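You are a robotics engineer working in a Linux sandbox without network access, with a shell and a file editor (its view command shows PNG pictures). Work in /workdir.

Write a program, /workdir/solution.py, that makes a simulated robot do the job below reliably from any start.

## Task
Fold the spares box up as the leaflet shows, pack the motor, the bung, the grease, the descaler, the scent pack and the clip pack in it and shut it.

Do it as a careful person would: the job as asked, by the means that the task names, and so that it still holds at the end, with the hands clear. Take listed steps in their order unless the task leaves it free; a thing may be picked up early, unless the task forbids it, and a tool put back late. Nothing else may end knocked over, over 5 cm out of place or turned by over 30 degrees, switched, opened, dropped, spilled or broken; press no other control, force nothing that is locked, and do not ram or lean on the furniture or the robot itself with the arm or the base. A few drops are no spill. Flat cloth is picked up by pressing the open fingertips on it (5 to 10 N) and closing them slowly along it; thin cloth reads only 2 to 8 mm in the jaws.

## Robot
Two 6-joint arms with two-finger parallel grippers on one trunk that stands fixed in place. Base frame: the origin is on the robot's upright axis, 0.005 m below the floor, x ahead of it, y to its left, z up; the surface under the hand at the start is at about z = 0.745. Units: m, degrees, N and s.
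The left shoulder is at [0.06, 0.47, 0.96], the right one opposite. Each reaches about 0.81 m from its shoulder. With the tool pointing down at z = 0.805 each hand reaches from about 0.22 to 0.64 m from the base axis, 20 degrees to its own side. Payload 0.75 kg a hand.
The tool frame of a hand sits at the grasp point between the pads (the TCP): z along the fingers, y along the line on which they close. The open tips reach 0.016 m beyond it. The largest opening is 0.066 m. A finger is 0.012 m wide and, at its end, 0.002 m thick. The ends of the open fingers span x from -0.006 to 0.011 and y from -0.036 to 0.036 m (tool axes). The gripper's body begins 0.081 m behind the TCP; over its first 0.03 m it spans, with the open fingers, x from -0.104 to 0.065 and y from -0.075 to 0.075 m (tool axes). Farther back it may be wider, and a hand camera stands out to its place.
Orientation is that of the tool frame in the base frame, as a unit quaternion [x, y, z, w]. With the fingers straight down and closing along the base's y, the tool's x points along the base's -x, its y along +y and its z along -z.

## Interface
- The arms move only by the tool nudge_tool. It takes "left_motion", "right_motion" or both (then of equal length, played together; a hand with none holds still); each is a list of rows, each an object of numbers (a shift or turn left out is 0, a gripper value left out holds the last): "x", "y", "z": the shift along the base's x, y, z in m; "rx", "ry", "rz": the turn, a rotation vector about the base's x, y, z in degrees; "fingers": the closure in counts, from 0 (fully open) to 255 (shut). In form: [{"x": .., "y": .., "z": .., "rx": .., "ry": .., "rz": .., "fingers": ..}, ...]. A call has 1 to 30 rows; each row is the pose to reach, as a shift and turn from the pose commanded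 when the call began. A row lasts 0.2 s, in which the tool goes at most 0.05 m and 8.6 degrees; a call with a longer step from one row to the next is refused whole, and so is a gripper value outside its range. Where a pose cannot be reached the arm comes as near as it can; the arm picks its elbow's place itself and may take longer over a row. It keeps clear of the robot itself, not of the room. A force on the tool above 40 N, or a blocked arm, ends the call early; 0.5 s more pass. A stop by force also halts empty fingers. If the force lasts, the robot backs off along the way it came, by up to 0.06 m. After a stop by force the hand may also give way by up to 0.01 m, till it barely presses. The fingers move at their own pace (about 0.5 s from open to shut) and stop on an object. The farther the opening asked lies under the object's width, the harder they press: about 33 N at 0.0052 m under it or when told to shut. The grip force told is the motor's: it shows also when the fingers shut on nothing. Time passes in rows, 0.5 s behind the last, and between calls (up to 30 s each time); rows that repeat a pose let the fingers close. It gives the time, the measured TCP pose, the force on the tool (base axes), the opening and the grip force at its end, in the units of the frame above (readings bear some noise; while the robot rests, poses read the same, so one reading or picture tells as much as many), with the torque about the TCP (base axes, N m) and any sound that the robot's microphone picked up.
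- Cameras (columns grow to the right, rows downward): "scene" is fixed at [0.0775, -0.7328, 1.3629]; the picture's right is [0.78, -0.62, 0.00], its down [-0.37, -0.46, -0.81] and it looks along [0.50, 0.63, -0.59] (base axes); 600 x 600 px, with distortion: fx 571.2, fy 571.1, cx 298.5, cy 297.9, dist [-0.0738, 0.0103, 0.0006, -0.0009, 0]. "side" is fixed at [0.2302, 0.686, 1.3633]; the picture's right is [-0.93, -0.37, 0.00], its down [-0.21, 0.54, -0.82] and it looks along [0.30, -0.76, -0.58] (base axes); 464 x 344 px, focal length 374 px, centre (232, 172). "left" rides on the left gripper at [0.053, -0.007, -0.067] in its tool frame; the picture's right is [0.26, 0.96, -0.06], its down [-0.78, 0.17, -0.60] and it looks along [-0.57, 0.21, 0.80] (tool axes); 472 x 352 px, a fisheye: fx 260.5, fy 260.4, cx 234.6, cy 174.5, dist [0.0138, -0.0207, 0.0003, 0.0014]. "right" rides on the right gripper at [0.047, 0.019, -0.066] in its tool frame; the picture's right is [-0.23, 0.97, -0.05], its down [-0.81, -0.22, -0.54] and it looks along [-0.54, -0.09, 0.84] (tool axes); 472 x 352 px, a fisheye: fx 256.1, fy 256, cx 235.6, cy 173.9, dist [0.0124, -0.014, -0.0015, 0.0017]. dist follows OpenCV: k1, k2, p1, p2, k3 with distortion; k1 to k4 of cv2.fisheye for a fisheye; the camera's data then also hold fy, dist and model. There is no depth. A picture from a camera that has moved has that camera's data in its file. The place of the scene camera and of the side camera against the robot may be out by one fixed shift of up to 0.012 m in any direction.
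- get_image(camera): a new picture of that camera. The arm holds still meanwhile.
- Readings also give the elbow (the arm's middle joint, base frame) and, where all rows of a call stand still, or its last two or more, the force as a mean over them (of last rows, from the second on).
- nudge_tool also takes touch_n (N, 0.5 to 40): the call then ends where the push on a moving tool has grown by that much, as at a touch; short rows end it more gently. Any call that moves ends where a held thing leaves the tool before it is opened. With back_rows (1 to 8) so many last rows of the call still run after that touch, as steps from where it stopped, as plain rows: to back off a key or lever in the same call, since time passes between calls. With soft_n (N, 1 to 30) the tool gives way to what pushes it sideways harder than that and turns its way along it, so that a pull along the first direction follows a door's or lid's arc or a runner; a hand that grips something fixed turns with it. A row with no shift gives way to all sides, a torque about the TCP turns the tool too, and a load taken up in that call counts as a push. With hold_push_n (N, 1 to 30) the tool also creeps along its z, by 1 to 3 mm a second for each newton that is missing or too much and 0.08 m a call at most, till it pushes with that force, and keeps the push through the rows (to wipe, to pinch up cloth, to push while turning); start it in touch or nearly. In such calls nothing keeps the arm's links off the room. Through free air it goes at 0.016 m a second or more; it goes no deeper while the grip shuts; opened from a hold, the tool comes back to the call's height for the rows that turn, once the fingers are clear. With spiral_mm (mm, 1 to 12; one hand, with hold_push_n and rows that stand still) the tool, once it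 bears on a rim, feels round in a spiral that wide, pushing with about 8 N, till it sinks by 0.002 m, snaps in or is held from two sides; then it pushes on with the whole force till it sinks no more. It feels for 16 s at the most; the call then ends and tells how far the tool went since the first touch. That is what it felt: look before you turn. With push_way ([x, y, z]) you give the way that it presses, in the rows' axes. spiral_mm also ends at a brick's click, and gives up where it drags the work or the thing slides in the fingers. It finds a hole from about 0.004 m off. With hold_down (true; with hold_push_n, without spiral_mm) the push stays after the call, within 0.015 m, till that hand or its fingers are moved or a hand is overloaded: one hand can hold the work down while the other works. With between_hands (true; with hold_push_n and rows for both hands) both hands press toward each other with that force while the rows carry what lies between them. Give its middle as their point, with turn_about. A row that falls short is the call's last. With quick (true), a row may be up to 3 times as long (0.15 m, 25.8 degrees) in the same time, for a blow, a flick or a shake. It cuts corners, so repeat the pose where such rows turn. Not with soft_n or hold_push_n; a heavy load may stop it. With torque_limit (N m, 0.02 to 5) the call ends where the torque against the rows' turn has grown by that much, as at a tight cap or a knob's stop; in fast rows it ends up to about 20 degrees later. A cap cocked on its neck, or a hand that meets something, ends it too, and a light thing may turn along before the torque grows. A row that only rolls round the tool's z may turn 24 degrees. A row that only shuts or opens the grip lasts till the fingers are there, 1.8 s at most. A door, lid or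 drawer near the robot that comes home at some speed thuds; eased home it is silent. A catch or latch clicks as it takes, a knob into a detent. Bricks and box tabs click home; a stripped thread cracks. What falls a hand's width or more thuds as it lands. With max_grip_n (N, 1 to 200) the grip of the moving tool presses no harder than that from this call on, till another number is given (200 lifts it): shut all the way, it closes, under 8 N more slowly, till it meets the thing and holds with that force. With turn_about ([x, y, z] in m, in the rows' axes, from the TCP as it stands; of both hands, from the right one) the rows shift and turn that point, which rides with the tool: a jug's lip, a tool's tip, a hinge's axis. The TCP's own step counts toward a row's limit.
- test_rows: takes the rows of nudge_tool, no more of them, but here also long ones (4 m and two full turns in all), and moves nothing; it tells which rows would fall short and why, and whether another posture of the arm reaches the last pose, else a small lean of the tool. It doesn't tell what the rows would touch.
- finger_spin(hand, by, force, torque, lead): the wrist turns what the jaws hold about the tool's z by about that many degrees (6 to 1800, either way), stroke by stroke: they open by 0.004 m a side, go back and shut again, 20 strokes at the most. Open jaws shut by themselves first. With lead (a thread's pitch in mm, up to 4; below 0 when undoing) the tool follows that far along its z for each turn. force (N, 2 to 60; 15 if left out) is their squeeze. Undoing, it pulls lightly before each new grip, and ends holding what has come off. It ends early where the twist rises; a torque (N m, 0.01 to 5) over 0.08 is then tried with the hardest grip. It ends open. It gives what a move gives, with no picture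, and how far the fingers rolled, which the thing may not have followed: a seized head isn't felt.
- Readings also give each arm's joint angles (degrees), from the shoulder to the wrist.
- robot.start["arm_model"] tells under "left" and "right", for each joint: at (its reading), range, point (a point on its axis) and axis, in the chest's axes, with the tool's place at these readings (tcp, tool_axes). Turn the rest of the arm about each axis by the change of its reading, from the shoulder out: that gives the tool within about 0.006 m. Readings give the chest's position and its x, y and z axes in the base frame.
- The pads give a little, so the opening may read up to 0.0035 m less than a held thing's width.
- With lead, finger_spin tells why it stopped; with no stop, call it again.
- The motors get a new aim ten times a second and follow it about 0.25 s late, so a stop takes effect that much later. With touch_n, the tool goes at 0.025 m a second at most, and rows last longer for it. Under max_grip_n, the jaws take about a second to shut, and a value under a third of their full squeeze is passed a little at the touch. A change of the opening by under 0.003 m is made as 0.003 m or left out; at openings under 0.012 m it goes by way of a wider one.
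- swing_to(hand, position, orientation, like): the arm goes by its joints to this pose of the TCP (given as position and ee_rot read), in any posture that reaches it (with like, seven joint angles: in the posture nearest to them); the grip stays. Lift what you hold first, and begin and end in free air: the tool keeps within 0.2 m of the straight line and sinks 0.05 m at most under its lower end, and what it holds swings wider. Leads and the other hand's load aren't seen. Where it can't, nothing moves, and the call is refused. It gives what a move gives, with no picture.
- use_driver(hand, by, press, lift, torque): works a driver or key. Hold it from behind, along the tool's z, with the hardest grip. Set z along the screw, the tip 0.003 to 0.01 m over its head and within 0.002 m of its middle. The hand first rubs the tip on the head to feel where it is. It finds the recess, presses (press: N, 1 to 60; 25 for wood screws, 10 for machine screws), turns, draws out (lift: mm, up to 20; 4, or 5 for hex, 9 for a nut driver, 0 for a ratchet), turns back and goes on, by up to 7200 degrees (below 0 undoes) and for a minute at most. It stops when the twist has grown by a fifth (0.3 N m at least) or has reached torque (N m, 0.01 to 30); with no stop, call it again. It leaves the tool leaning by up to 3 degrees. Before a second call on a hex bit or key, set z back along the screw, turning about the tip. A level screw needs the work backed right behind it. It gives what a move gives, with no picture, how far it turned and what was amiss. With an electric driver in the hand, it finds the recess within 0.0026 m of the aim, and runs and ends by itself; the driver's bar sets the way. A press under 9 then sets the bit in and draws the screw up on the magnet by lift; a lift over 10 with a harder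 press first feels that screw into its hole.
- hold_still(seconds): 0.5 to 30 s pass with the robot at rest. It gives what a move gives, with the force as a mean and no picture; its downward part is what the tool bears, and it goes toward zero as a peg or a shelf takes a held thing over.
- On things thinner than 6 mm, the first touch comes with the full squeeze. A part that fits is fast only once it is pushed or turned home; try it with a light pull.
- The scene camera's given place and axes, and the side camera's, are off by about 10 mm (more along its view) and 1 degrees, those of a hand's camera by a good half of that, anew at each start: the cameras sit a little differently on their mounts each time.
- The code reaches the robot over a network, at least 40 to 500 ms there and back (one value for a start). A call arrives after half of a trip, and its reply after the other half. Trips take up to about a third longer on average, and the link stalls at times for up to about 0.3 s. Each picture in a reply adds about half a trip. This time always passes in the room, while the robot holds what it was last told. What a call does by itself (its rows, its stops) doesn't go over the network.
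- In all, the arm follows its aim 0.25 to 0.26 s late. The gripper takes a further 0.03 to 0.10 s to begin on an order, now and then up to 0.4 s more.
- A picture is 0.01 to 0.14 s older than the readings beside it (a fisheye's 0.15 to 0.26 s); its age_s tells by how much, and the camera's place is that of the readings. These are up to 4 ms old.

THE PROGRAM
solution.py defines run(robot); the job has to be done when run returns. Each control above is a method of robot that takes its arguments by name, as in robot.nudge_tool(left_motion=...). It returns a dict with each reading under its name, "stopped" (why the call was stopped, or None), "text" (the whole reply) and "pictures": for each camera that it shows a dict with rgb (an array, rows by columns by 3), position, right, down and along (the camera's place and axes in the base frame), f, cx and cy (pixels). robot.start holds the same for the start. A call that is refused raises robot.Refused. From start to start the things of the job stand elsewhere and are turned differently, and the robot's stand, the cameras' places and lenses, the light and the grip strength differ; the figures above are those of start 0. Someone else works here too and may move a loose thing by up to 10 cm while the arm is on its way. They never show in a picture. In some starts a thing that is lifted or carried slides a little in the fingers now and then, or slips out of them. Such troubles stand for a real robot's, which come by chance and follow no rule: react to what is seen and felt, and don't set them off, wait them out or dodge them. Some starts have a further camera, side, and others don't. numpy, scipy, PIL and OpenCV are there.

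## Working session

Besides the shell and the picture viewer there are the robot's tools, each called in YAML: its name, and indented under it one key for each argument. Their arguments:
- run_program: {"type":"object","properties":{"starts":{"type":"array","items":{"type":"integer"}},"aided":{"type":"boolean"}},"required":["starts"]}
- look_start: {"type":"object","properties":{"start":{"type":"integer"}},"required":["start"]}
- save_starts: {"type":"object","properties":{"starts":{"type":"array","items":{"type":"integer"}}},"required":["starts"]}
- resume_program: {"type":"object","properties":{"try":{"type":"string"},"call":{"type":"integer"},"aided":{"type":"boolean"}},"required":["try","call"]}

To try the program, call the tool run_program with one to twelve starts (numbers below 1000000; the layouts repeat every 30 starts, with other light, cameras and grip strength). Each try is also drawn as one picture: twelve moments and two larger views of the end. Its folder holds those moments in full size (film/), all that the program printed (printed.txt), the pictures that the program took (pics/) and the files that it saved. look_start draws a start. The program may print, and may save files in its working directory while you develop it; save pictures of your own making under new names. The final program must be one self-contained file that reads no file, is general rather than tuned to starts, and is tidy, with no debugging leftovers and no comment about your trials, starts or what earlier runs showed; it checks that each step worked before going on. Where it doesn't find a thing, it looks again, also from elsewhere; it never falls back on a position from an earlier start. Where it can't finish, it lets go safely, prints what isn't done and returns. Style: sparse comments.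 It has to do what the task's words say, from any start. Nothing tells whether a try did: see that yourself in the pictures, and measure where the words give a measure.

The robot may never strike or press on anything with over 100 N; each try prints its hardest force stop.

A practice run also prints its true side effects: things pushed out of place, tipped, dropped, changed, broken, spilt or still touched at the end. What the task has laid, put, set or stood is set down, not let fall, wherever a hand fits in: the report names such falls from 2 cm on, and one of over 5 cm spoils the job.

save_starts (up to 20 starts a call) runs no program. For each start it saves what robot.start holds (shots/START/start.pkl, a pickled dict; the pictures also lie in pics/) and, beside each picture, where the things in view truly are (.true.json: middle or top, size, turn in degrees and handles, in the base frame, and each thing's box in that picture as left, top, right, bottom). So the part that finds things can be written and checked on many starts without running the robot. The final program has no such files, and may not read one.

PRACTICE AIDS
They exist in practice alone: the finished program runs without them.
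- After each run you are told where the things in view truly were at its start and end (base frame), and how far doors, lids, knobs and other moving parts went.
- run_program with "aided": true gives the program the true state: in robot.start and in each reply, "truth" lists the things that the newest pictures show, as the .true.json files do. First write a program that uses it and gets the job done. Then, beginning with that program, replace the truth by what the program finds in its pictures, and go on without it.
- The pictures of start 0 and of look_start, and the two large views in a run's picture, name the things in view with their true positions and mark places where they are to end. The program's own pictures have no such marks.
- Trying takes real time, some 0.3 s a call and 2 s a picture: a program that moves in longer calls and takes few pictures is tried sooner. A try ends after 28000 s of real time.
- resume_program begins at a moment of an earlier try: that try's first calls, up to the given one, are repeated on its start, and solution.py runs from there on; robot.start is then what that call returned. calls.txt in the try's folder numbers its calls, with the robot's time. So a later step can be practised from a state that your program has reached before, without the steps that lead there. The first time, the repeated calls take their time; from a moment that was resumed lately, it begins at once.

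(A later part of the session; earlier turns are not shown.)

```bash
cd /workdir && cat src/i_strokes.py src/k_pack.py
```

```text
CREASE_MOMENT = 0.75


def lowest(R, corners):
    """For each orientation, the corner that lies lowest."""
    heights = R[..., 2, :] @ corners.T
    weights = np.exp((heights.min(-1, keepdims=True) - heights) / (0.5 * MM))
    return weights @ corners / weights.sum(-1, keepdims=True)


def placed(R, tool_points, places):
    return frame(R, places - (R @ tool_points[..., None])[..., 0])


def pairs(R, options):
    """Every orientation with every option."""
    options = np.asarray(options, float)
    return np.repeat(R, len(options), 0), np.tile(options, (len(R),) + (1,) * (options.ndim - 1))


def extent(crease, names):
    """Low and high corner of flat panels in the frame of a crease."""
    points = np.vstack([np.insert(PANELS[name][3], 2, 0, 1) for name in names])
    points = apply(inv(CREASES[crease]), points)
    return points.min(0), points.max(0)


def moment(name):
    low, high = extent(name, [name])
    return CREASE_MOMENT * (high[2] - low[2])


def sprung_back(angle):
    return float(np.clip(0.7 * (angle - 15), 0, 0.55 * angle))


class Stroke:
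    """A planned path of one hand."""

    def __init__(self, arm, poses, opening, score, **more):
        self.arm, self.poses, self.opening, self.score = arm, poses, opening, score
        self.route = arm.solve(poses, arm.solve(poses[len(poses) // 2])[0])[0]
        self.balls = arm_balls(arm, self.route, opening)
        self.__dict__.update(more)


class Folder(Finder):
    """Holding the card down, prying panels off the table and bending them."""

    def standing(self, arm):
        return arm_balls(arm, arm.q, arm.opening)

    def begin(self, stroke, exact=False):
        self.travel(stroke.arm, stroke.poses[0], stroke.opening, exact, stroke.route[0])

    def plan_hold(self, arm, spots, strokes=()):
        """Fingertips on one of the spots of the bottom, clear of the other hand's strokes."""
        spots = np.insert(np.array(spots, float), 2, HALF_CARD, 1) * MM
        R = self.reachable(arm, apply(self.scene.box, spots.mean(0)))
        R, spots = pairs(R[R[:, 2, 2] < -0.6], spots)
        down = placed(R, lowest(R, finger_edges(0, 0)[0]), apply(self.scene.box, spots))
        merit = R[:, 2, 2] - 8 * np.linalg.norm(spots - spots[0], axis=1)
        states = [{}] + [state for stroke in strokes for state in stroke.states[::-2]]
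        avoid = (np.vstack([s.balls[0] for s in strokes]), strokes[0].balls[1]) if strokes else None
        i, score = self.choose(arm, np.stack([frame(None, EZ * 0.015) @ down] + [down] * len(states), 1), merit, 0,
                               [{}] + states, ("table", "bottom"), 0, avoid)
        return i is not None and Stroke(arm, np.array([frame(None, EZ * 0.015) @ down[i], down[i]]), 0, score)

    def hold(self, stroke, force):
        self.let_go()
        self.begin(stroke)
        self.follow(stroke.arm, stroke.poses[1:], step=0.006, rest=0)
        self.lean(stroke.arm, -EZ * force, 0.3)
        self.brace = stroke.arm, stroke.arm.told

    def let_go(self):
        if self.brace:
            arm, self.brace = self.brace[0], None
            self.follow(arm, [arm.tool(), frame(None, EZ * 0.015) @ arm.tool()], rest=0)

    def plan_pry(self, arm, name, rim, spots, angle, avoid=None):
        """One finger presses on the cut edge of the flat panel rim and carries it round the crease."""
        H, length = self.scene.crease(name), extent(name, [rim])[1][0] - 3.1 * MM * (rim == "inner")
        angles = np.linspace(0, angle, 4)
        ring = turned(2, np.radians(angles)) @ [length, -MM, 0]
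        steps = np.vstack([[length + 7 * MM, 12 * MM, 0], [length + 7 * MM, -HALF_CARD * MM, 0], ring])
        states = [{name: a} for a in [0, 0, *angles]]
        options = self.reachable(arm, apply(H, [length, 0, np.mean(spots) * MM]))
        best = None
        for finger in (-1, 1):
            corners, _ = finger_edges(finger, MAX_OPENING)
            face = options @ unit([0, -finger, -0.087]) @ H[:3, :3]
            R, along = pairs(options[(face[:, 0] < -0.7) & (face[:, 1] > 0.1) & (face[:, 1] < 0.55)], spots)
            face = R @ unit([0, -finger, -0.087]) @ H[:3, :3]
            tips = lowest(R, corners[::2])
            places = apply(H, steps + along[:, None, None] * EZ * MM)
            paths = placed(R[:, None], tips[:, None], places)
            edges = (R @ finger_edges(finger, 0)[1][::2].T).transpose(0, 2, 1) @ H[:3, :3]
            ahead = -((R @ (corners[::2].sum(0) - 2 * tips)[..., None])[..., 0] @ H[:3, 0])
            merit = (-6 * (face[:, 1] - 0.27) ** 2 - 3 * face[:, 2] ** 2 - 0.005 * abs(along - spots[0])
                     - 8 * np.maximum(0, 0.1 - edges[..., 0].min(1)) - np.maximum(0, ahead / MM))
            i, score = self.choose(arm, paths, merit, MAX_OPENING, states, ("table", *PANELS), finger, avoid,
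                                   best.score if best else -np.inf)
            if i is not None:
                best = Stroke(arm, paths[i], MAX_OPENING, score, name=name, states=states, tip=tips[i], angle=angle,
                              length=length)
        return best

    def pry(self, stroke, thrust):
        """True if the panel came along."""
        arm, H = stroke.arm, self.scene.crease(stroke.name)
        out = H[:3, 0]
        self.begin(stroke, exact=True)
        self.follow(arm, [frame(None, -EZ * MM) @ stroke.poses[1]], step=0.005, rest=0)
        self.lean(arm, -3 * EZ)
        level = frame(None, EZ * (apply(arm.tool(), stroke.tip) - apply(stroke.poses[2], stroke.tip)))
        self.follow(arm, [level @ stroke.poses[2]] * 2, [-3 * EZ - 1.5 * out, -3 * EZ - 0.7 * thrust * out], step=0.003, rest=0)
        self.lean(arm, -2 * EZ - thrust * out)
        start = apply(arm.tool(), stroke.tip)
        if (start - apply(stroke.poses[2], stroke.tip)) @ out < -0.02:
            return False
        turns = H[:3, :3] @ turned(2, np.radians(np.r_[1, 2, 4, 7, np.linspace(10, stroke.angle, 6)]))
        places = start + stroke.length * (turns[:, :, 0] - out)
        forces = turns[:, :, 1] * moment(stroke.name) / stroke.length
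        forces[:4] -= np.outer([3, 2, 1, 0.5], EZ)
        forces -= turns[:, :, 0] * thrust * (1 + 0.7 * turns[:, 2:, 0])
        poses = placed(stroke.poses[2, :3, :3], stroke.tip, places)
        self.follow(arm, poses, forces, step=stroke.length / 14)
        worked = np.linalg.norm(apply(arm.tool(), stroke.tip) - places[-1]) < 0.015
        print("pry", stroke.name, (apply(arm.tool(), stroke.tip) - places[-1]) @ turns[-1] / MM,
              (start - apply(stroke.poses[2], stroke.tip)) @ H[:3, :3] / MM)
        self.follow(arm, [poses[-2], poses[-3], frame(None, turns[-3, :, 0] * 0.012) @ poses[-3]],
                    [forces[-2] / 2, 0 * EZ, 0 * EZ])
        self.scene.angles[stroke.name] = sprung_back(stroke.angle)
        return worked

    def plan_wedge(self, arm, ear, angle, avoid=None):
        """One finger slides in under a raised ear as far as the side wall, and lifts that."""
        name = PANELS[ear][0]
        H = self.scene.crease(name)
        end = extent(name, [ear])
        end = np.sign(end[0][2]) * np.sort(np.abs([end[0][2], end[1][2]]))
        inward, floor = -np.sign(end[0]) * EZ, 0.5 * MM
        angles = np.linspace(0, angle, 4)
        under = np.array([40 * MM, floor, end[0]]) + inward * 4 * MM
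        before = np.array([30 * MM, floor, end[1]]) - inward * 10 * MM
        steps = np.vstack([before + EY * 0.012, before, turned(2, np.radians(angles)) @ under])
        states = [{name: a} for a in [0, 0, *angles]]
        options = self.reachable(arm, apply(H, under))
        best = None
        for finger in (-1, 1):
            face = options @ unit([0, -finger, -0.087]) @ H[:3, :3]
            way = options[:, :, 2] @ H[:3, :3]
            usable = (face[:, 1] > 0.7) & (way @ inward > 0.55)
            R, face, way = options[usable], face[usable], way[usable]
            corners = finger_edges(finger, MAX_OPENING)[0]
            tips = corners.mean(0) + R[:, 2] * (R[:, 2] @ (corners - corners.mean(0)).T).min(1)[:, None]
            paths = placed(R[:, None], tips[:, None], apply(H, steps))
            merit = 4 * (face[:, 1] - 1) - 3 * way[:, 0] ** 2
            i, score = self.choose(arm, paths, merit, MAX_OPENING, states, ("table", *PANELS), finger, avoid,
                                   best.score if best else -np.inf)
            if i is not None:
                best = Stroke(arm, paths[i], MAX_OPENING, score, name=name, states=states, tip=tips[i], angle=angle,
                              normals=(H[:3, :3] @ turned(2, np.radians(angles)))[:, :, 1])
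        return best

    def wedge(self, stroke):
        arm = stroke.arm
        self.begin(stroke, exact=True)
        self.follow(arm, stroke.poses[1:3], step=0.005, rest=0)
        self.follow(arm, stroke.poses[3:], stroke.normals[1:] * moment(stroke.name) / 0.036, step=0.004)
        print("wedge", (apply(arm.tool(), stroke.tip) - apply(stroke.poses[-1], stroke.tip)) / MM)
        out = frame(None, (stroke.poses[1] - stroke.poses[2])[:3, 3])
        self.follow(arm, [stroke.poses[-2], stroke.poses[-3], out @ stroke.poses[-3]])
        self.scene.angles[stroke.name] = sprung_back(stroke.angle)

    def plan_pinch(self, arm, name, panels, spots, angles, opening, avoid=None):
        """The jaws take a panel by its faces at a spot (radius, place along the crease) and turn it."""
        lean = np.radians(np.arange(-75, 76, 5))
        grips = np.array([aim([-np.cos(a), 0, np.sin(a)], [s * np.sin(a), 0, s * np.cos(a)]) for a in lean for s in (-1, 1)])
        grips, at = pairs(grips, np.insert(np.array(spots, float) * MM, 1, 0, 1))
        turns = self.scene.crease(name) @ frame(turned(2, np.radians([angles[0], angles[0], *angles])))
        paths = turns @ frame(grips, at)[:, None]
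        paths[:, 0] = paths[:, 0] @ frame(None, -0.04 * EZ)
        states = [{}, {}] + [{name: a} for a in angles]
        merit = -0.5 * grips[:, 2, 2] ** 2 - 10 * np.linalg.norm(at - at[0], axis=1)
        i, score = self.choose(arm, paths, merit, [opening] * 2 + [3 * MM] * len(angles), states, panels, 0, avoid)
        return i is not None and Stroke(arm, paths[i], opening, score, name=name, states=states, angles=angles)

    def plan_sweep(self, arm, name, panels, spots, angle, avoid=None, lead=12 * MM, fingers=(0, -1, 1)):
        """A finger pushes on the outer face of panels, at a spot (radius, place along the crease)."""
        H, (low, high) = self.scene.crease(name), extent(name, panels)
        spots = np.array(spots, float) * MM
        start = self.scene.angles[name]
        angles = np.r_[start, start, np.linspace(start, angle, max(3, int((angle - start) / 22) + 2))]
        frames = H @ frame(turned(2, np.radians(angles)))
        states = [{name: a} for a in angles]
        options = self.reachable(arm, apply(frames[len(angles) // 2 + 1], np.insert(spots.mean(0), 1, 0)))
        if abs(H[2, 2]) > 0.7:
            options = options[abs(options[:, :, 2] @ H[:3, 2]) > 0.8]
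        best = None
        for finger in fingers:
            opening = MAX_OPENING * abs(finger)
            corners, edges = finger_edges(finger, opening)
            R, at = pairs(options, spots)
            local = frames[:, :3, :3].transpose(0, 2, 1) @ R[:, None]
            ends = (corners - corners.mean(0)) @ local.transpose(0, 1, 3, 2) + np.insert(at, 1, 0, 1)[:, None, None]
            ways = edges @ local.transpose(0, 1, 3, 2)
            runs = ((np.where(ways > 0, high, low) - ends) / (ways + 1e-9))[..., ::2].min(-1).clip(0, 0.07)
            back = (ends[..., 1] + np.maximum(ways[..., 1], 0) * runs).max(-1)
            slant = (back - ends[..., 1].max(-1)) / np.minimum(high[::2] - at, at - low[::2] + [1, 0]).min(1)[:, None]
            places = np.stack(np.broadcast_arrays(at[:, :1], -back - HALF_CARD * MM, at[:, 1:]), -1)
            places[:, :2, 1] -= lead
            places = np.einsum("kij,nkj->nki", frames[:, :3, :3], places) + H[:3, 3]
            floor = self.scene.table + 2 * MM - (R[:, 2] @ (corners - corners.mean(0)).T).min(1)
            cramped = np.maximum(0, floor - places[:, 1, 2]) / lead
            places[:, :2, 2] += cramped[:, None] * lead
            places[:, 0] += unit(frames[0, :3, 0] * [1, 1, 0]) * 0.018 if frames[0, 2, 1] > 0.6 else -R[:, :, 2] * 0.02
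            paths = placed(R[:, None], corners.mean(0), places)
            merit = np.where(cramped < 0.9, -0.6 * slant[:, 2] ** 2 - 0.6 * slant[:, -1] ** 2 - 3 * abs(H[2, 2]) * (slant[:, 2:5] ** 2).mean(1) - cramped ** 2, -np.inf)
            i, score = self.choose(arm, paths, merit - 0.1 * abs(finger), opening, states, ("table", *panels), finger,
                                   avoid, best.score if best else -np.inf)
            if i is not None:
                best = Stroke(arm, paths[i], opening, score, name=name, states=states, tip=corners.mean(0),
                              angles=angles, radius=at[i, 0], normals=frames[:, :3, 1], finger=finger, slant=slant[i])
        return best

    def sweep(self, stroke, dwell=0, rest=None):
        """Bend, let the crease set, and ease off; gives the angle that was reached."""
        arm, angles = stroke.arm, stroke.angles
        forces = stroke.normals * moment(stroke.name) / stroke.radius * np.clip((angles - angles[0]) / 25, 0, 1)[:, None]
        self.begin(stroke)
        self.follow(arm, stroke.poses[1:], forces[1:], step=0.007)
        for _ in range(3):
            short = (apply(stroke.poses[-1], stroke.tip) - apply(arm.tool(), stroke.tip)) @ stroke.normals[-1]
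            reached = angles[-1] - np.degrees(short / stroke.radius)
            print("sweep", stroke.name, round(reached), arm.push)
            if reached > angles[-1] - 3:
                break
            self.follow(arm, stroke.poses[-1:], arm.push + stroke.normals[-1] * min(1, short / 0.006))
        if dwell:
            self.wait(dwell)
        self.scene.angles[stroke.name] = reached
        return reached

    def ease_off(self, stroke):
        rest = sprung_back(self.scene.angles[stroke.name])
        last = max(2, int(np.searchsorted(stroke.angles, rest)) - 1)
        away = frame(None, -stroke.normals[last] * 0.004 - stroke.poses[last, :3, 2] * 0.015) @ stroke.poses[last]
        self.follow(stroke.arm, [*stroke.poses[-2:last - 1:-1], away])
        self.scene.angles[stroke.name] = rest
CELLS = [(x * MM, y * MM) for x in (0, -51, 51) for y in (-27, 40)]
PAD = np.array([3, 0, 9]) * MM
GENTLE_GRIP = 10


class Packer(Folder):
    """Picks the loose things up and sets them down."""

    def grips(self, arm, thing, rough):
        """Tool poses in the thing's frame with which the arm can take it, and their merits."""
        yaws = np.arange(0, 360, 15)
        if not thing.rounded:
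            yaws = np.add.outer([0, 180], [0, -12, 12, -24, 24] if rough else [0]).ravel()
            yaws = np.r_[yaws, [90, 270] * bool(thing.size[0] < (0.057 if rough else 0.05))]
        R = pointing(*np.transpose([(yaw, tilt, roll) for yaw in yaws for tilt in range(0, 66, 8) for roll in (0, 180)]))
        R = np.concatenate([R @ turned(0, np.radians(lean)) for lean in [0, -8, 8] + [-16, 16, -24, 24] * rough])
        grips = placed(R, PAD, EZ * max(thing.size[2] - 9 * MM, (17 if thing.name == "bung" else 11) * MM))
        grips = grips[posture_margin(*arm.solve(thing.pose @ grips)) > 0]
        askew = 0 if thing.rounded else np.minimum(2, 3 * abs(grips[:, 0, 1]))
        return grips, -0.5 * (1 + grips[:, 2, 2]) - 4 * abs(grips[:, 2, 1]) - askew

    def plan_carry(self, arm, thing, places, merits, rough=False):
        """A grip on the thing and the best of the places to set it down."""
        grips, quality = self.grips(arm, thing, rough)
        g, k = np.indices((len(grips), len(places))).reshape(2, -1)
        wide, ajar = MAX_OPENING, thing.size[1] + 3 * MM
        take, leave = thing.pose @ grips[g], np.array(places)[k] @ grips[g]
        paths = np.stack([take @ frame(None, -0.045 * EZ), take, leave, frame(None, 0.06 * EZ) @ leave], 1)
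        merit = np.array(merits)[k] + quality[g]
        self.scene.things.remove(thing)
        i, score = self.choose(arm, paths, merit, [wide, wide, ajar, ajar], None, ("table", "bottom"), 0,
                               self.standing(self.other(arm)))
        self.scene.things.append(thing)
        return i is not None and Stroke(arm, paths[i], wide, score, thing=thing, place=k[i], grip=grips[g[i]])

    def carry(self, stroke):
        arm, thing = stroke.arm, stroke.thing
        _, take, leave, above = stroke.poses
        self.begin(stroke, exact=True)
        self.follow(arm, [take])
        self.fingers(arm, 0, max_grip_n=GENTLE_GRIP)
        self.scene.things.remove(thing)
        arm.load = thing.balls()
        arm.load[:, :3] = apply(inv(stroke.grip), arm.load[:, :3])
        self.follow(arm, [frame(None, 0.035 * EZ) @ take], step=0.015)
        print("holding", thing.name, arm.opening / MM, thing.size / MM)
        self.travel(arm, above, exact=True, near=stroke.route[-1])
        self.follow(arm, [frame(None, 0.01 * EZ) @ leave, frame(None, 0.004 * EZ) @ leave, leave], step=0.014)
        self.fingers(arm, min(MAX_OPENING, arm.opening + 7 * MM))
        arm.load, thing.pose = NO_LOAD, leave @ inv(stroke.grip)
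        self.scene.things.append(thing)
        self.follow(arm, [above], step=0.015)

    def plan_packing(self, thing):
        free = [cell for cell in CELLS if cell not in [t.cell for t in self.scene.things]]
        options = [(cell, yaw) for cell in free for yaw in range(-90, 270, 15 if thing.rounded else 180)]
        places = [self.scene.box @ frame(rot(EZ, yaw), [*cell, HALF_CARD * MM]) for cell, yaw in options]
        merits = [-0.6 * bool(cell[0]) for cell, _ in options]
        strokes = [s for s in (self.plan_carry(arm, thing, places, merits) for arm in self.arms.values()) if s]
        best = max(strokes, key=lambda s: s.score, default=None)
        if best:
            best.cell = options[best.place][0]
        return best

    def plan_staging(self, thing):
        """Bring a thing to a free place in easy reach."""
        arm = self.arms["left" if thing.pose[1, 3] > 0 else "right"]
        spots = np.array([(x, SIDE[arm.hand] * y, self.scene.table) for x in np.arange(0.36, 0.6, 0.02)
                          for y in np.arange(0.24, 0.56, 0.02)])
        room = self.scene.gaps(spots + EZ * 0.01, np.zeros(len(spots)), ignored=("table", thing))
        merits = 20 * np.minimum(room, 0.08) - 3 * abs(np.linalg.norm((spots - arm.shoulder)[:, :2], axis=1) - 0.45)
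        spot = spots[np.argmax(merits - np.linalg.norm(spots - thing.pose[:3, 3], axis=1))]
        turns = np.arange(0, 360, 15)
        places = frame(turned(2, np.radians(bearing(arm, spot) + turns)), spot)
        return self.plan_carry(arm, thing, places, -abs(np.sin(np.radians(turns))), rough=not thing.rounded)
```

```bash
cd /workdir && cat src/l_lid.py; for f in harness tools roll close off; do echo "#### $f"; cat dev/$f.py; done; cat dev/build.sh
```

```text
LID = ["back", "lid", "flap", ("wing", 1), ("wing", -1)]


def leaning(leans):
    """Tool orientations in a panel's frame with the jaws on its faces, leaning along its crease."""
    return np.array([aim([-np.cos(a), 0, np.sin(a)], [s * np.sin(a), 0, s * np.cos(a)])
                     for a in np.radians(leans) for s in (-1, 1)])


class Closer(Packer):
    """Bends the lid's wings and flap and shuts the lid."""

    def plan_turn(self, arm, name, spots, angle):
        """The jaws take a flap of the raised lid at a spot (radius, place along the crease) and turn it."""
        start, back = self.scene.angles[name], self.scene.angles["back"]
        grips, at = pairs(leaning(range(-85, 86, 5)), np.insert(np.array(spots, float) * MM, 1, 0, 1))
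        best = None
        for short, sink in ((s, k) for s in (0, 10, 20, 30) for k in (0, 0.5, 0.9)):
            states = [{name: start + t * (angle - short - start), "back": back * (1 - sink * t * t)}
                      for t in (0, *np.linspace(0, 1, 7))]
            turns = np.array([self.scene.crease(name, s) @ frame(rot(EZ, s[name])) for s in states])
            paths = turns @ placed(grips, TIP, at)[:, None]
            paths[:, 0] = paths[:, 0] @ frame(None, -0.04 * EZ)
            merit = -0.5 * grips[:, 2, 2] ** 2 - 3 * np.linalg.norm(at - at[0], axis=1) - short / 25 - sink / 10
            i, score = self.choose(arm, paths, merit, [0.036] * 2 + [3 * MM] * 6, states, [name], 0,
                                   self.standing(self.other(arm)), best.score if best else -np.inf)
            if i is not None:
                best = Stroke(arm, paths[i], 0.036, score, name=name, states=states)
        return best

    def turn(self, stroke):
        arm, angles = stroke.arm, [state[stroke.name] for state in stroke.states]
        self.begin(stroke)
        self.follow(arm, stroke.poses[1:2])
        self.fingers(arm, 0, max_grip_n=200)
        self.follow(arm, stroke.poses[2:], turn=5, rest=6)
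        self.probe("turned")
        rest = self.scene.angles[stroke.name] = sprung_back(angles[-1] - 8)
        last = int(np.argmin(abs(np.array(angles) - rest)))
        self.follow(arm, stroke.poses[-2:last - 1:-1])
        self.fingers(arm, 0.02)
        self.follow(arm, [frame(None, EZ * 0.03) @ stroke.poses[last] @ frame(None, -0.04 * EZ)])

    def plan_jaws(self, arm, frames, spots, openings, states, touched, **more):
        """Fingertips either side of each frame's origin, the hand out along its x, at one of the spots along its z."""
        grips, along = pairs(leaning(range(-50, 51, 5)), spots)
        tips = lowest(grips[:, [1, 2, 0]], finger_edges(0, 0)[0])
        paths = frames @ placed(grips, tips, along[:, None] * EZ * MM)[:, None]
        i, score = self.choose(arm, paths, -grips[:, 2, 2] ** 2 - 0.005 * abs(along - spots[0]), openings, states,
                               touched, 0, self.standing(self.other(arm)))
        return i is not None and Stroke(arm, paths[i], openings[0], score, states=states, openings=np.array(openings),
                                        tip=tips[i], **more)

    def plan_crimp(self, arm, name, spots):
        """One fingertip pins the lid to the table, and the other finger draws the wing over toward it."""
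        rest, back = self.scene.angles[name], self.scene.angles["back"]
        length = extent(name, [name])[1][0]
        foot = max(-0.036, length * np.cos(np.radians(rest)) + 8 * MM - MAX_OPENING)
        keys = [(back, rest, 90, 0.055), (back, rest, 90, 0), (back / 2, rest, 90, 0), (0, rest, 90, 0),
                (0, max(rest, 80), 102, 0), (0, 100, 116, 0), (0, 122, 125, 0), (0, 155, 125, 0)]
        frames, openings, states = [], [], []
        for raised, bend, hand, height in keys:
            across, pin = -rot(EZ, hand)[:, 1], np.array([foot, height + 2.5 * MM, 0])
            span = (rot(EZ, bend) @ [length, -HALF_CARD * MM, 0] - pin) @ across
            openings.append(MAX_OPENING if hand == 90 else np.clip(span, 0.011, MAX_OPENING))
            states.append({"back": raised, "lid": self.scene.angles["lid"] * bool(raised), name: bend})
            frames.append(self.scene.crease(name, states[-1]) @ frame(rot(EZ, hand), pin + across * openings[-1] / 2))
        return self.plan_jaws(arm, np.array(frames), spots, openings, states, ("table", "lid", name), name=name)

    def crimp(self, stroke):
        arm, poses, openings = stroke.arm, stroke.poses, stroke.openings
        self.begin(stroke)
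        self.follow(arm, poses[1:4], np.outer([0, -0.5, -2], EZ), rest=0)
        self.lean(arm, -16 * EZ, 0.5)
        self.follow(arm, poses[4:7], -16 * EZ, step=0.004, turn=3, opening=openings[4:7], rest=0)
        self.follow(arm, poses[7:], -16 * EZ, step=0.002, opening=openings[7:], rest=15)
        self.probe("flat")
        self.follow(arm, [*poses[6:2:-1], frame(None, 0.06 * EZ) @ poses[3]], np.outer([-12, -10, -6, 0, 0], EZ),
                    opening=[*openings[6:2:-1], MAX_OPENING])
        self.scene.angles.update({stroke.name: 90, "back": 0, "lid": 0})

    def plan_raise(self, arm):
        """The jaws take a wing and lift the lid by it."""
        best = None
        for name, angle in ((("wing", s), a) for a in (85, 75, 65, 55) for s in (-1, 1)):
            states = [{"back": a} for a in (0, *np.linspace(0, angle, 7))]
            grips, at = pairs(leaning(range(-85, 86, 5)), [np.array([28, 0, -name[1] * y]) * MM for y in (225, 205, 190)])
            turns = np.array([self.scene.crease(name, s) for s in states]) @ frame(rot(EZ, self.scene.angles[name]))
            paths = turns @ placed(grips, TIP, at)[:, None]
            paths[:, 0] = frame(None, 0.035 * EZ) @ paths[:, 0]
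            i, score = self.choose(arm, paths, (angle - 85) / 25 - 0.5 * grips[:, 2, 2] ** 2, [0.024] * 2 + [3 * MM] * 6, states, [name], 0,
                                   self.standing(self.other(arm)), best.score if best else -np.inf)
            if i is not None:
                best = Stroke(arm, paths[i], 0.024, score, name=name, states=states)
        return best

    def plan_lowering(self, arm):
        """The lower finger lifts the lid, the upper one takes over, and the lower one ends behind the back wall."""
        keys = [(10, 0, 172, 32, -1), (0.7, 0, 150, 32, -1), (0.7, 0, 138, 32, -1), (25, 0, 130, 30, -1),
                (55, 5, 130, 25, -1), (90, 14, 130, 4, -1), (90, 14, 68, 4, -1), (90, 14, 64, 14, -1), (90, 14, 124, 25, 1),
                (90, 16, 50, 42, 1), (90, 40, 50, 44, 1), (90, 66, 52, 0, 1), (90, 73, 53, 0, 1), (90, 81, 54, 0, 1)]
        states = [{}] * 3 + [{"back": key[0], "lid": key[1]} for key in keys[3:]]
        H, frames = self.scene.crease("back"), []
        for raised, lid, radius, hand, finger in keys:
            tip = (rot(EZ, raised) @ [51, 0, 0] + rot(EZ, raised + lid) @ [radius, -2, 0]) * MM
            R = rot(EZ, hand or np.degrees(np.arcsin((2.5 * MM - tip[0]) / MAX_OPENING)))
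            frames.append(H @ frame(R, tip - finger * R[:, 1] * MAX_OPENING / 2))
        return self.plan_jaws(arm, np.array(frames), [0], [MAX_OPENING] * len(keys), states, LID + ["table"])

    def plan_tuck(self, arm):
        """The shut fingertips push the lid's flap in behind the front wall."""
        rest = self.scene.angles["flap"]
        keys = [(66, rest, 22), (66, rest, 2), (66, (rest + 108) / 2, 2), (66, 108, 2), (72, 108, 2), (78, 106, 2)]
        states = [{"back": 90, "lid": lid, "flap": flap} for lid, flap, _ in keys]
        places = [apply(self.scene.crease("flap", s), rot(EZ, flap) @ [24, -off, 0] * MM) for s, (_, flap, off) in zip(states, keys)]
        frames = frame(self.scene.crease("back")[:3, :3] @ rot(EZ, 142), np.array(places))
        return self.plan_jaws(arm, frames, [0], [0] * len(keys), states, LID + ["rim", "inner", "front"])
#### harness
import pickle as _pk, time as _time, traceback as _tb


class Logged:
    def __init__(self, robot):
        self._r = robot; self.start = robot.start; self.Refused = robot.Refused
        self.log = [('start', {}, self._strip(robot.start))]; self.truth = {}; self.n = 0
        self._note(robot.start)

    def _strip(self, r):
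        r = dict(r); r['pictures'] = {c: {k: v for k, v in p.items() if k != 'rgb'} for c, p in r.get('pictures', {}).items()}
        return r

    def _note(self, r):
        if r.get('pictures'):
            self.fresh = {t['name'].replace('spares box ', ''): t for t in r.get('truth') or []}
            self.truth.update(self.fresh)

    def __getattr__(self, name):
        f = getattr(self._r, name)
        def g(**kw):
            self.n += 1
            try:
                r = f(**kw)
            except self.Refused as e:
                self.log.append((name, kw, {'refused': str(e)})); print('REFUSED', self.n, name, e); raise
            self.log.append((name, kw, self._strip(r))); self._note(r)
            return r
        return g


def run(robot):
    r = Logged(robot); t = _time.time()
    np.set_printoptions(precision=1, suppress=True, linewidth=200)
    try:
        experiment(r)
    except Exception:
        print(_tb.format_exc())
    finally:
        _pk.dump(r.log, open('log.pkl', 'wb'))
        print('real time', round(_time.time() - t))


import sys as _sys, types as _types


def _register():
    m = _sys.modules.setdefault('devstate', _types.ModuleType('devstate'))
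    for k, v in list(globals().items()):
        if isinstance(v, type) and v.__module__ in (__name__, 'devstate'):
            v.__module__ = 'devstate'; setattr(m, k, v)


def checkpoint(job, name, quiet=False):
    _register()
    robot = job.robot
    _pk.dump(({k: v for k, v in job.__dict__.items() if k not in ('robot', 'reply')}, robot.base + robot.n), open(f'ck_{name}.pkl', 'wb'))
    if not quiet: print('CHECKPOINT', name, 'call', robot.base + robot.n)


def restore(cls, robot, path):
    _register()
    job = cls.__new__(cls)
    state, robot.base = _pk.load(open('/workdir/runs/' + path, 'rb'))
    job.__dict__.update(state); job.robot = robot; job.reply = robot.start
    return job


Logged.base = 0


def truth_line(job, cams=('scene',), tag=''):
    seen = {}
    for c in cams:
        job.robot.get_image(camera=c); seen.update(job.robot.fresh)
    b = seen.get('spares box')
    B = job.scene.box
    short = lambda k: ''.join(w[0].upper() if i < len(k.split()) - 1 else w for i, w in enumerate(k.split()))
    print(tag, '#%d' % (job.robot.base + job.robot.n), 'box', b and ((np.array(b['centre']) - B[:3, 3]) * 1000, round(b['yaw'] - np.degrees(np.arctan2(B[1, 0], B[0, 0]))), b['tilt']).__repr__().replace('array', '').replace(' ', ''),
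          ' '.join('%s=%.0f' % (short(k), t['now']) for k, t in sorted(seen.items()) if 'now' in t and abs(t['now']) > 0.5 and not (abs(t['now'] - 90) < 2.1 and 'lid' not in k and 'back wall' not in k and getattr(job, 'terse', 0))))
    return seen


def sync_truth(job, seen, offset=(-0.4, 5.6, 1.4)):
    """Aided only: set the scene from the truth."""
    b = seen.get('spares box')
    if b:
        job.scene.box = frame(rot(EZ, b['yaw'] - 0.7), np.array(b['centre']) - np.array(offset) * MM)
    names = {'front wall': 'front', 'wall top': 'rim', 'inner wall': 'inner', 'back wall': 'back', 'lid': 'lid', 'lid flap': 'flap'}
    for w, s in (('left', -1), ('right', 1)):
        names.update({w + ' side': ('side', s), w + ' front ear': ('front ear', s), w + ' back ear': ('back ear', s), w + ' lid wing': ('wing', s)})
    for k, t in seen.items():
        if k in names: job.scene.angles[names[k]] = t['now']
#### tools
def describe(job, s):
    if not s: print('   NO PLAN'); return s
    R = job.scene.box[:3, :3].T @ s.poses[-1][:3, :3]; z = R[:, 2]
    az, tilt = np.degrees(np.arctan2(z[1], z[0])), np.degrees(np.arccos(-z[2]))
    r = pointing(az, tilt, 0).T @ R
    print('   plan', s.arm.hand, getattr(s, 'name', 'hold'), 'az %.0f tilt %.0f roll %.0f open %.0f score %.2f' % (az, tilt, np.degrees(np.arctan2(r[1, 0], r[0, 0])), s.opening / MM, s.score),
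          apply(inv(job.scene.box) @ s.poses[-1], getattr(s, 'tip', TIP)) / MM, np.degrees(s.route[-1]).round(), getattr(s, 'slant', np.zeros(3))[[2, -1]])
    return s


def where(job, arm, tip=TIP):
    return apply(inv(job.scene.box) @ arm.tool(), tip) / MM


def show(job, tag, cams=('side', 'right')):
    sync_truth(job, truth_line(job, cams, tag))
    checkpoint(job, job.robot.base + job.robot.n, True)


def fix(job):
    for arm in job.arms.values():
        arm.push = getattr(arm, 'push', np.zeros(3))
        arm.load = getattr(arm, 'load', NO_LOAD)
    job.scene.things = getattr(job.scene, 'things', [])
    job.brace = getattr(job, 'brace', None)
    job.scene.angles = {**dict.fromkeys(PANELS, 0.0), **job.scene.angles}
    return job, job.arms['left'], job.arms['right']


def true_things(job, seen, offset=(-0.4, 5.6, 1.4)):
    for k, t in seen.items():
        if k in ('motor', 'bung', 'grease', 'descaler', 'scent pack', 'clip pack'):
            p = np.array(t['centre']) - np.array(offset) * MM; p[2] = max(job.scene.table, p[2] - t['size'][2] / 2)
            old = [x for x in job.scene.things if x.name == k]
            if old: old[0].pose = frame(rot(EZ, t['yaw'] - 0.7), p)
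            else: job.scene.things.append(Thing(k, frame(rot(EZ, t['yaw'] - 0.7), p), t['size'], k in ('motor', 'bung', 'grease')))


def see(job, tag, cams=('scene', 'side'), sync=True):
    seen = truth_line(job, cams, tag)
    if sync: sync_truth(job, seen); true_things(job, seen)
    checkpoint(job, job.robot.base + job.robot.n, True)


Rig.probe = lambda job, tag: see(job, '  ' + tag + ' %.0f' % (job.arms['left'].opening / MM), ('left',), False)


_look = Rig.look
def _recorded_look(job, arm):
    p = _look(job, arm)
    n = job.robot.base + job.robot.n
    _register()
    _pk.dump(dict(picture=p, truth=job.robot.fresh, all=dict(job.robot.truth), scene=job.scene, arms=job.arms), open('look_%04d.pkl' % n, 'wb'))
    return p
Rig.look = _recorded_look
#### roll
def plan_roll(job, arm, x=0, avoid=None):
    H = job.scene.crease('front'); a0 = job.scene.angles['front']
    way = lambda a: turned(2, np.radians(a))
    # front, rim, inner, contact radius, hand tilt, opening
    keys = [(a0 - 12, 0, 0, 36, 40, 60), (a0, 0, 0, 36, 38, 60), (70, 0, 0, 36, 33, 60), (90, 0, 0, 36, 28, 60), (90, 20, 10, 36, 25, 60), (90, 48, 12, 36, 22, 60), (90, 72, 18, 36, 18, 56),
            (90, 72, 40, 36, 8, 47), (90, 75, 60, 36, 0, 38), (90, 85, 65, 36, 0, 29), (90, 85, 80, 37, 0, 20), (90, 80, 95, 38, 0, 13), (90, 90, 90, 39, 0, 9)]
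    best = None
    for side in (-1, 1):
        poses = []
        for a, r, i, d, t, w in keys:
            tip = (way(a) @ [51, 0, 0] + way(a + r) @ [6.6, 0, 0] + way(a + r + i) @ [d, -1.6 - 2 * (r + i < 100), 0] + [0, 0, -x]) * MM
            z, c = way(-90 - t)[:, 0], way(180 - t)[:, 0]
            poses.append(H @ frame(aim(z, side * EZ), tip - c * w / 2 * MM - z * 16 * MM))
        states = [{'front': max(a, a0), 'rim': r, 'inner': i} for a, r, i, *_ in keys]
        w = np.array([k[5] for k in keys]) * MM
        i, score = job.choose(arm, np.array([poses]), np.zeros(1), w, states, ('front', 'rim', 'inner', ('front ear', 1), ('front ear', -1)), 0, avoid)
        if i is not None and (not best or score > best.score):
            F = [H[:3, :3] @ (way(a + min(r + i, 85))[:, 1] * (0 if a <= a0 else 1.8 if r == 0 else 3.4)) for a, r, i, *_ in keys]
            best = Stroke(arm, np.array(poses), w[0], score, name='roll', states=states, openings=w, forces=np.array(F), keys=keys)
    return best


def sounds(job):
    print([(i, l) for i, (n, kw, r) in enumerate(job.robot.log) for l in r.get('text', '').splitlines() if 'sound' in l or 'click' in l or 'stop' in l])


def roll(job, st, stops=(3, 5, 6, 7, 9, 10), k0=0):
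    if not k0:
        job.begin(st); k0 = 1
    for k in stops:
        job.follow(st.arm, st.poses[k0:k + 1], st.forces[k0:k + 1], step=0.004, opening=st.openings[k0:k + 1]); k0 = k + 1
        show(job, str(st.keys[k]) + str((st.arm.tool() - st.poses[k])[:3, 3] / MM) + ' %.1f %.0fN' % (st.arm.opening / MM, job.reply.get(st.arm.hand + '_gripper_force', 0)), (st.arm.hand,))
    job.follow(st.arm, st.poses[-1:], st.forces[-1:], step=0.002, opening=0, rest=4)
    show(job, 'shut %.1f' % (st.arm.opening / MM), (st.arm.hand,))
    job.follow(st.arm, st.poses[-1:], opening=0.03, rest=3)
    job.follow(st.arm, [frame(None, EZ * 0.06) @ st.poses[-1]])
    show(job, 'free')
    sounds(job)


def plan_rim_press(job, arm, xs, avoid=None):
    B = job.scene.box
    spots = np.array([(x, -75, 53.6) for x in xs]) * MM
    R = job.reachable(arm, apply(B, spots.mean(0)))
    R, spots = pairs(R[(R[:, 2, 2] < -0.6) & (abs(R[:, 2, 0]) < 0.25) & (abs(R[:, :, 0] @ B[:3, 1]) > 0.7)], spots)
    down = placed(R, np.array([3, 0, 16]) * MM, apply(B, spots))
    merit = R[:, 2, 2] - 8 * R[:, 2, 0] ** 2 + abs(R[:, :, 0] @ B[:3, 1])
    paths = np.stack([frame(None, EZ * 0.015) @ down, down], 1)
    i, score = job.choose(arm, paths, merit, 0, None, tuple(PANELS), 0, avoid)
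    return i is not None and Stroke(arm, paths[i], 0, score, states=[{}])


def astride(job, x, rim, inner, depth, lean):
    """Pose and opening with the inner fingertip on the inner wall and the outer finger on the wall's top corner."""
    way = lambda a: turned(2, np.radians(a))
    tip = way(90) @ [51, 0, 0] + way(90 + rim) @ [6.6, 0, 0] + way(90 + rim + inner) @ [depth, -1.6, 0] + [0, 0, -x]
    z, c = way(-90 + lean)[:, 0], way(180 + lean)[:, 0]
    w = (tip - way(90) @ [51, -1.6, 0]) @ c
    return job.scene.crease('front') @ frame(aim(z, EZ), (tip - c * w / 2 - z * 16) * MM), w * MM


def plan_flank(job, arm, xs, avoid=None):
    B = job.scene.box
    spots = np.array([(x, -74, 53.6) for x in xs]) * MM
    R = job.reachable(arm, apply(B, spots.mean(0)))
    R, spots = pairs(R[(R[:, 2, 2] > -0.6) & (R[:, 2, 2] < -0.4) & (abs(R[:, 2, 0]) < 0.1) & (R[:, :, 2] @ B[:3, 1] > 0.6)], spots)
    point = (np.array([3, 0, -2]) - 9 * np.sign(R[:, 2, 1:2]) * EY) * MM
    down = placed(R, point, apply(B, spots))
    paths = np.stack([frame(None, EZ * 0.015) @ down, down], 1)
    i, score = job.choose(arm, paths, R[:, :, 2] @ B[:3, 1], 0, None, tuple(PANELS), 0, avoid)
    return i is not None and Stroke(arm, paths[i], 0, score, states=[{}], tip=point[i])
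#### close
def closing(job, L, R):
    low, tuck = describe(job, job.plan_lowering(L)), describe(job, job.plan_tuck(R))
    B = job.scene.box; ahead = B[:3, 1]
    stop = placed(tuck.poses[0, :3, :3], tuck.tip, apply(B, [0, -0.086, 0.035]))
    job.travel(R, frame(None, -ahead * 0.03) @ stop, 0, near=tuck.route[0]); job.follow(R, [stop])
    job.begin(low)
    job.follow(L, low.poses[1:6], step=0.012); job.probe('up')
    job.follow(L, low.poses[6:10], step=0.008); job.probe('slid')
    job.follow(L, low.poses[10:12], -2 * EZ - 2 * ahead, step=0.005); see(job, '62', ('right', 'side'), False)
    job.follow(R, [frame(None, -ahead * 0.03) @ stop, frame(None, -ahead * 0.02) @ tuck.poses[0]], rest=0)
    job.follow(R, tuck.poses[:4], np.outer([0, 0, 4, 5], ahead), step=0.005); see(job, 'pushed', ('right',), False)
    job.together({L: (low.poses[11:], -3 * EZ - 5 * ahead), R: (tuck.poses[3:], 5 * ahead)}, 5); see(job, 'tucked', ('right', 'side'), False)
    job.follow(R, [frame(None, -ahead * 0.03 + EZ * 0.01) @ tuck.poses[-1]]); see(job, 'off', ('right',), False)
    T = frame(tuck.poses[0, :3, :3], apply(B, [0, -0.05, 0.053]) - tuck.poses[0, :3, :3] @ TIP)
    job.follow(R, [frame(None, -ahead * 0.05 + EZ * 0.05) @ T, frame(None, EZ * 0.05) @ T], rest=0)
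    job.follow(R, [T], -4 * EZ, step=0.005); job.lean(R, -7 * EZ); see(job, 'pressed', ('right', 'left'), False)
    job.follow(R, [frame(None, EZ * 0.05) @ T]); job.follow(L, [L.tool() @ frame(None, -0.07 * EZ)])
    see(job, 'free', ('right', 'left', 'side')); sounds(job)
    job.wait(10); see(job, 'later', ('right', 'left'))
#### off
exec(open('/workdir/dev/util.py').read())
for _f in ('harness','tools','roll','lid'): exec(open(f'/workdir/dev/{_f}.py').read())
np.set_printoptions(precision=1,suppress=True,linewidth=200)
class Fake: start=start(21); n=0
def load(ck): return fix(restore(Closer, Fake, ck))
_choose=Mover.choose
def explain(self, arm, paths, merit, opening, states=None, touched=(), finger=0, avoid=None, floor=-np.inf):
    r=_choose(self, arm, paths, merit, opening, states, touched, finger, avoid, floor)
    if not len(paths): print('  why: no paths'); return r
    q, spare = arm.solve(paths, arm.solve(paths[:, paths.shape[1] // 2])[0][:, None]); pm=posture_margin(q, spare)
    i=r[0] if r[0] is not None else np.argmax(np.minimum(pm.min(1),0.5)*10+merit)
    print('  why',r,'merit %.1f'%merit[i],'posture',pm[i],np.degrees(q[i,pm[i].argmin()]).round())
    names=['table','stand',*self.scene.blocks,*PANELS,*self.scene.things]
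    for k in range(paths.shape[1]):
        b=arm_balls(arm,q[i,k],np.broadcast_to(opening,paths.shape[1])[k])
        g=np.array([self.scene.gaps(*b,states and states[k],touched,finger,[m for m in names if m!=n]) for n in names]+([(ball_gaps(*b,*avoid)-12*MM)*COMFORT/(25*MM)] if avoid else []))/COMFORT
        a,c=np.unravel_index(g.argmin(),g.shape)
        if g.min()<0.7: print('     step',k,getattr((names+['other arm'])[a],'name',(names+['other arm'])[a]),'ball',c,round(g.min(),2))
    return r
def why(on=True): Mover.choose=explain if on else _choose
def looks(run):
    _register()
    return [dict(_pk.load(open(f,'rb')),n=int(f[-8:-4])) for f in sorted(glob.glob(f'/workdir/runs/{run}/look_*.pkl'))]
#!/bin/bash
cd /workdir
for f in src/[a-z]_*.py; do cat $f; printf '\n\n'; done > solution.py
if [ -n "$1" ]; then cat dev/harness.py "$@" >> solution.py; else python3 - <<'P'
s=open('/workdir/solution.py').read().rstrip()+'\n'; open('/workdir/solution.py','w').write(s)
P
fi
python3 -m py_compile solution.py
```

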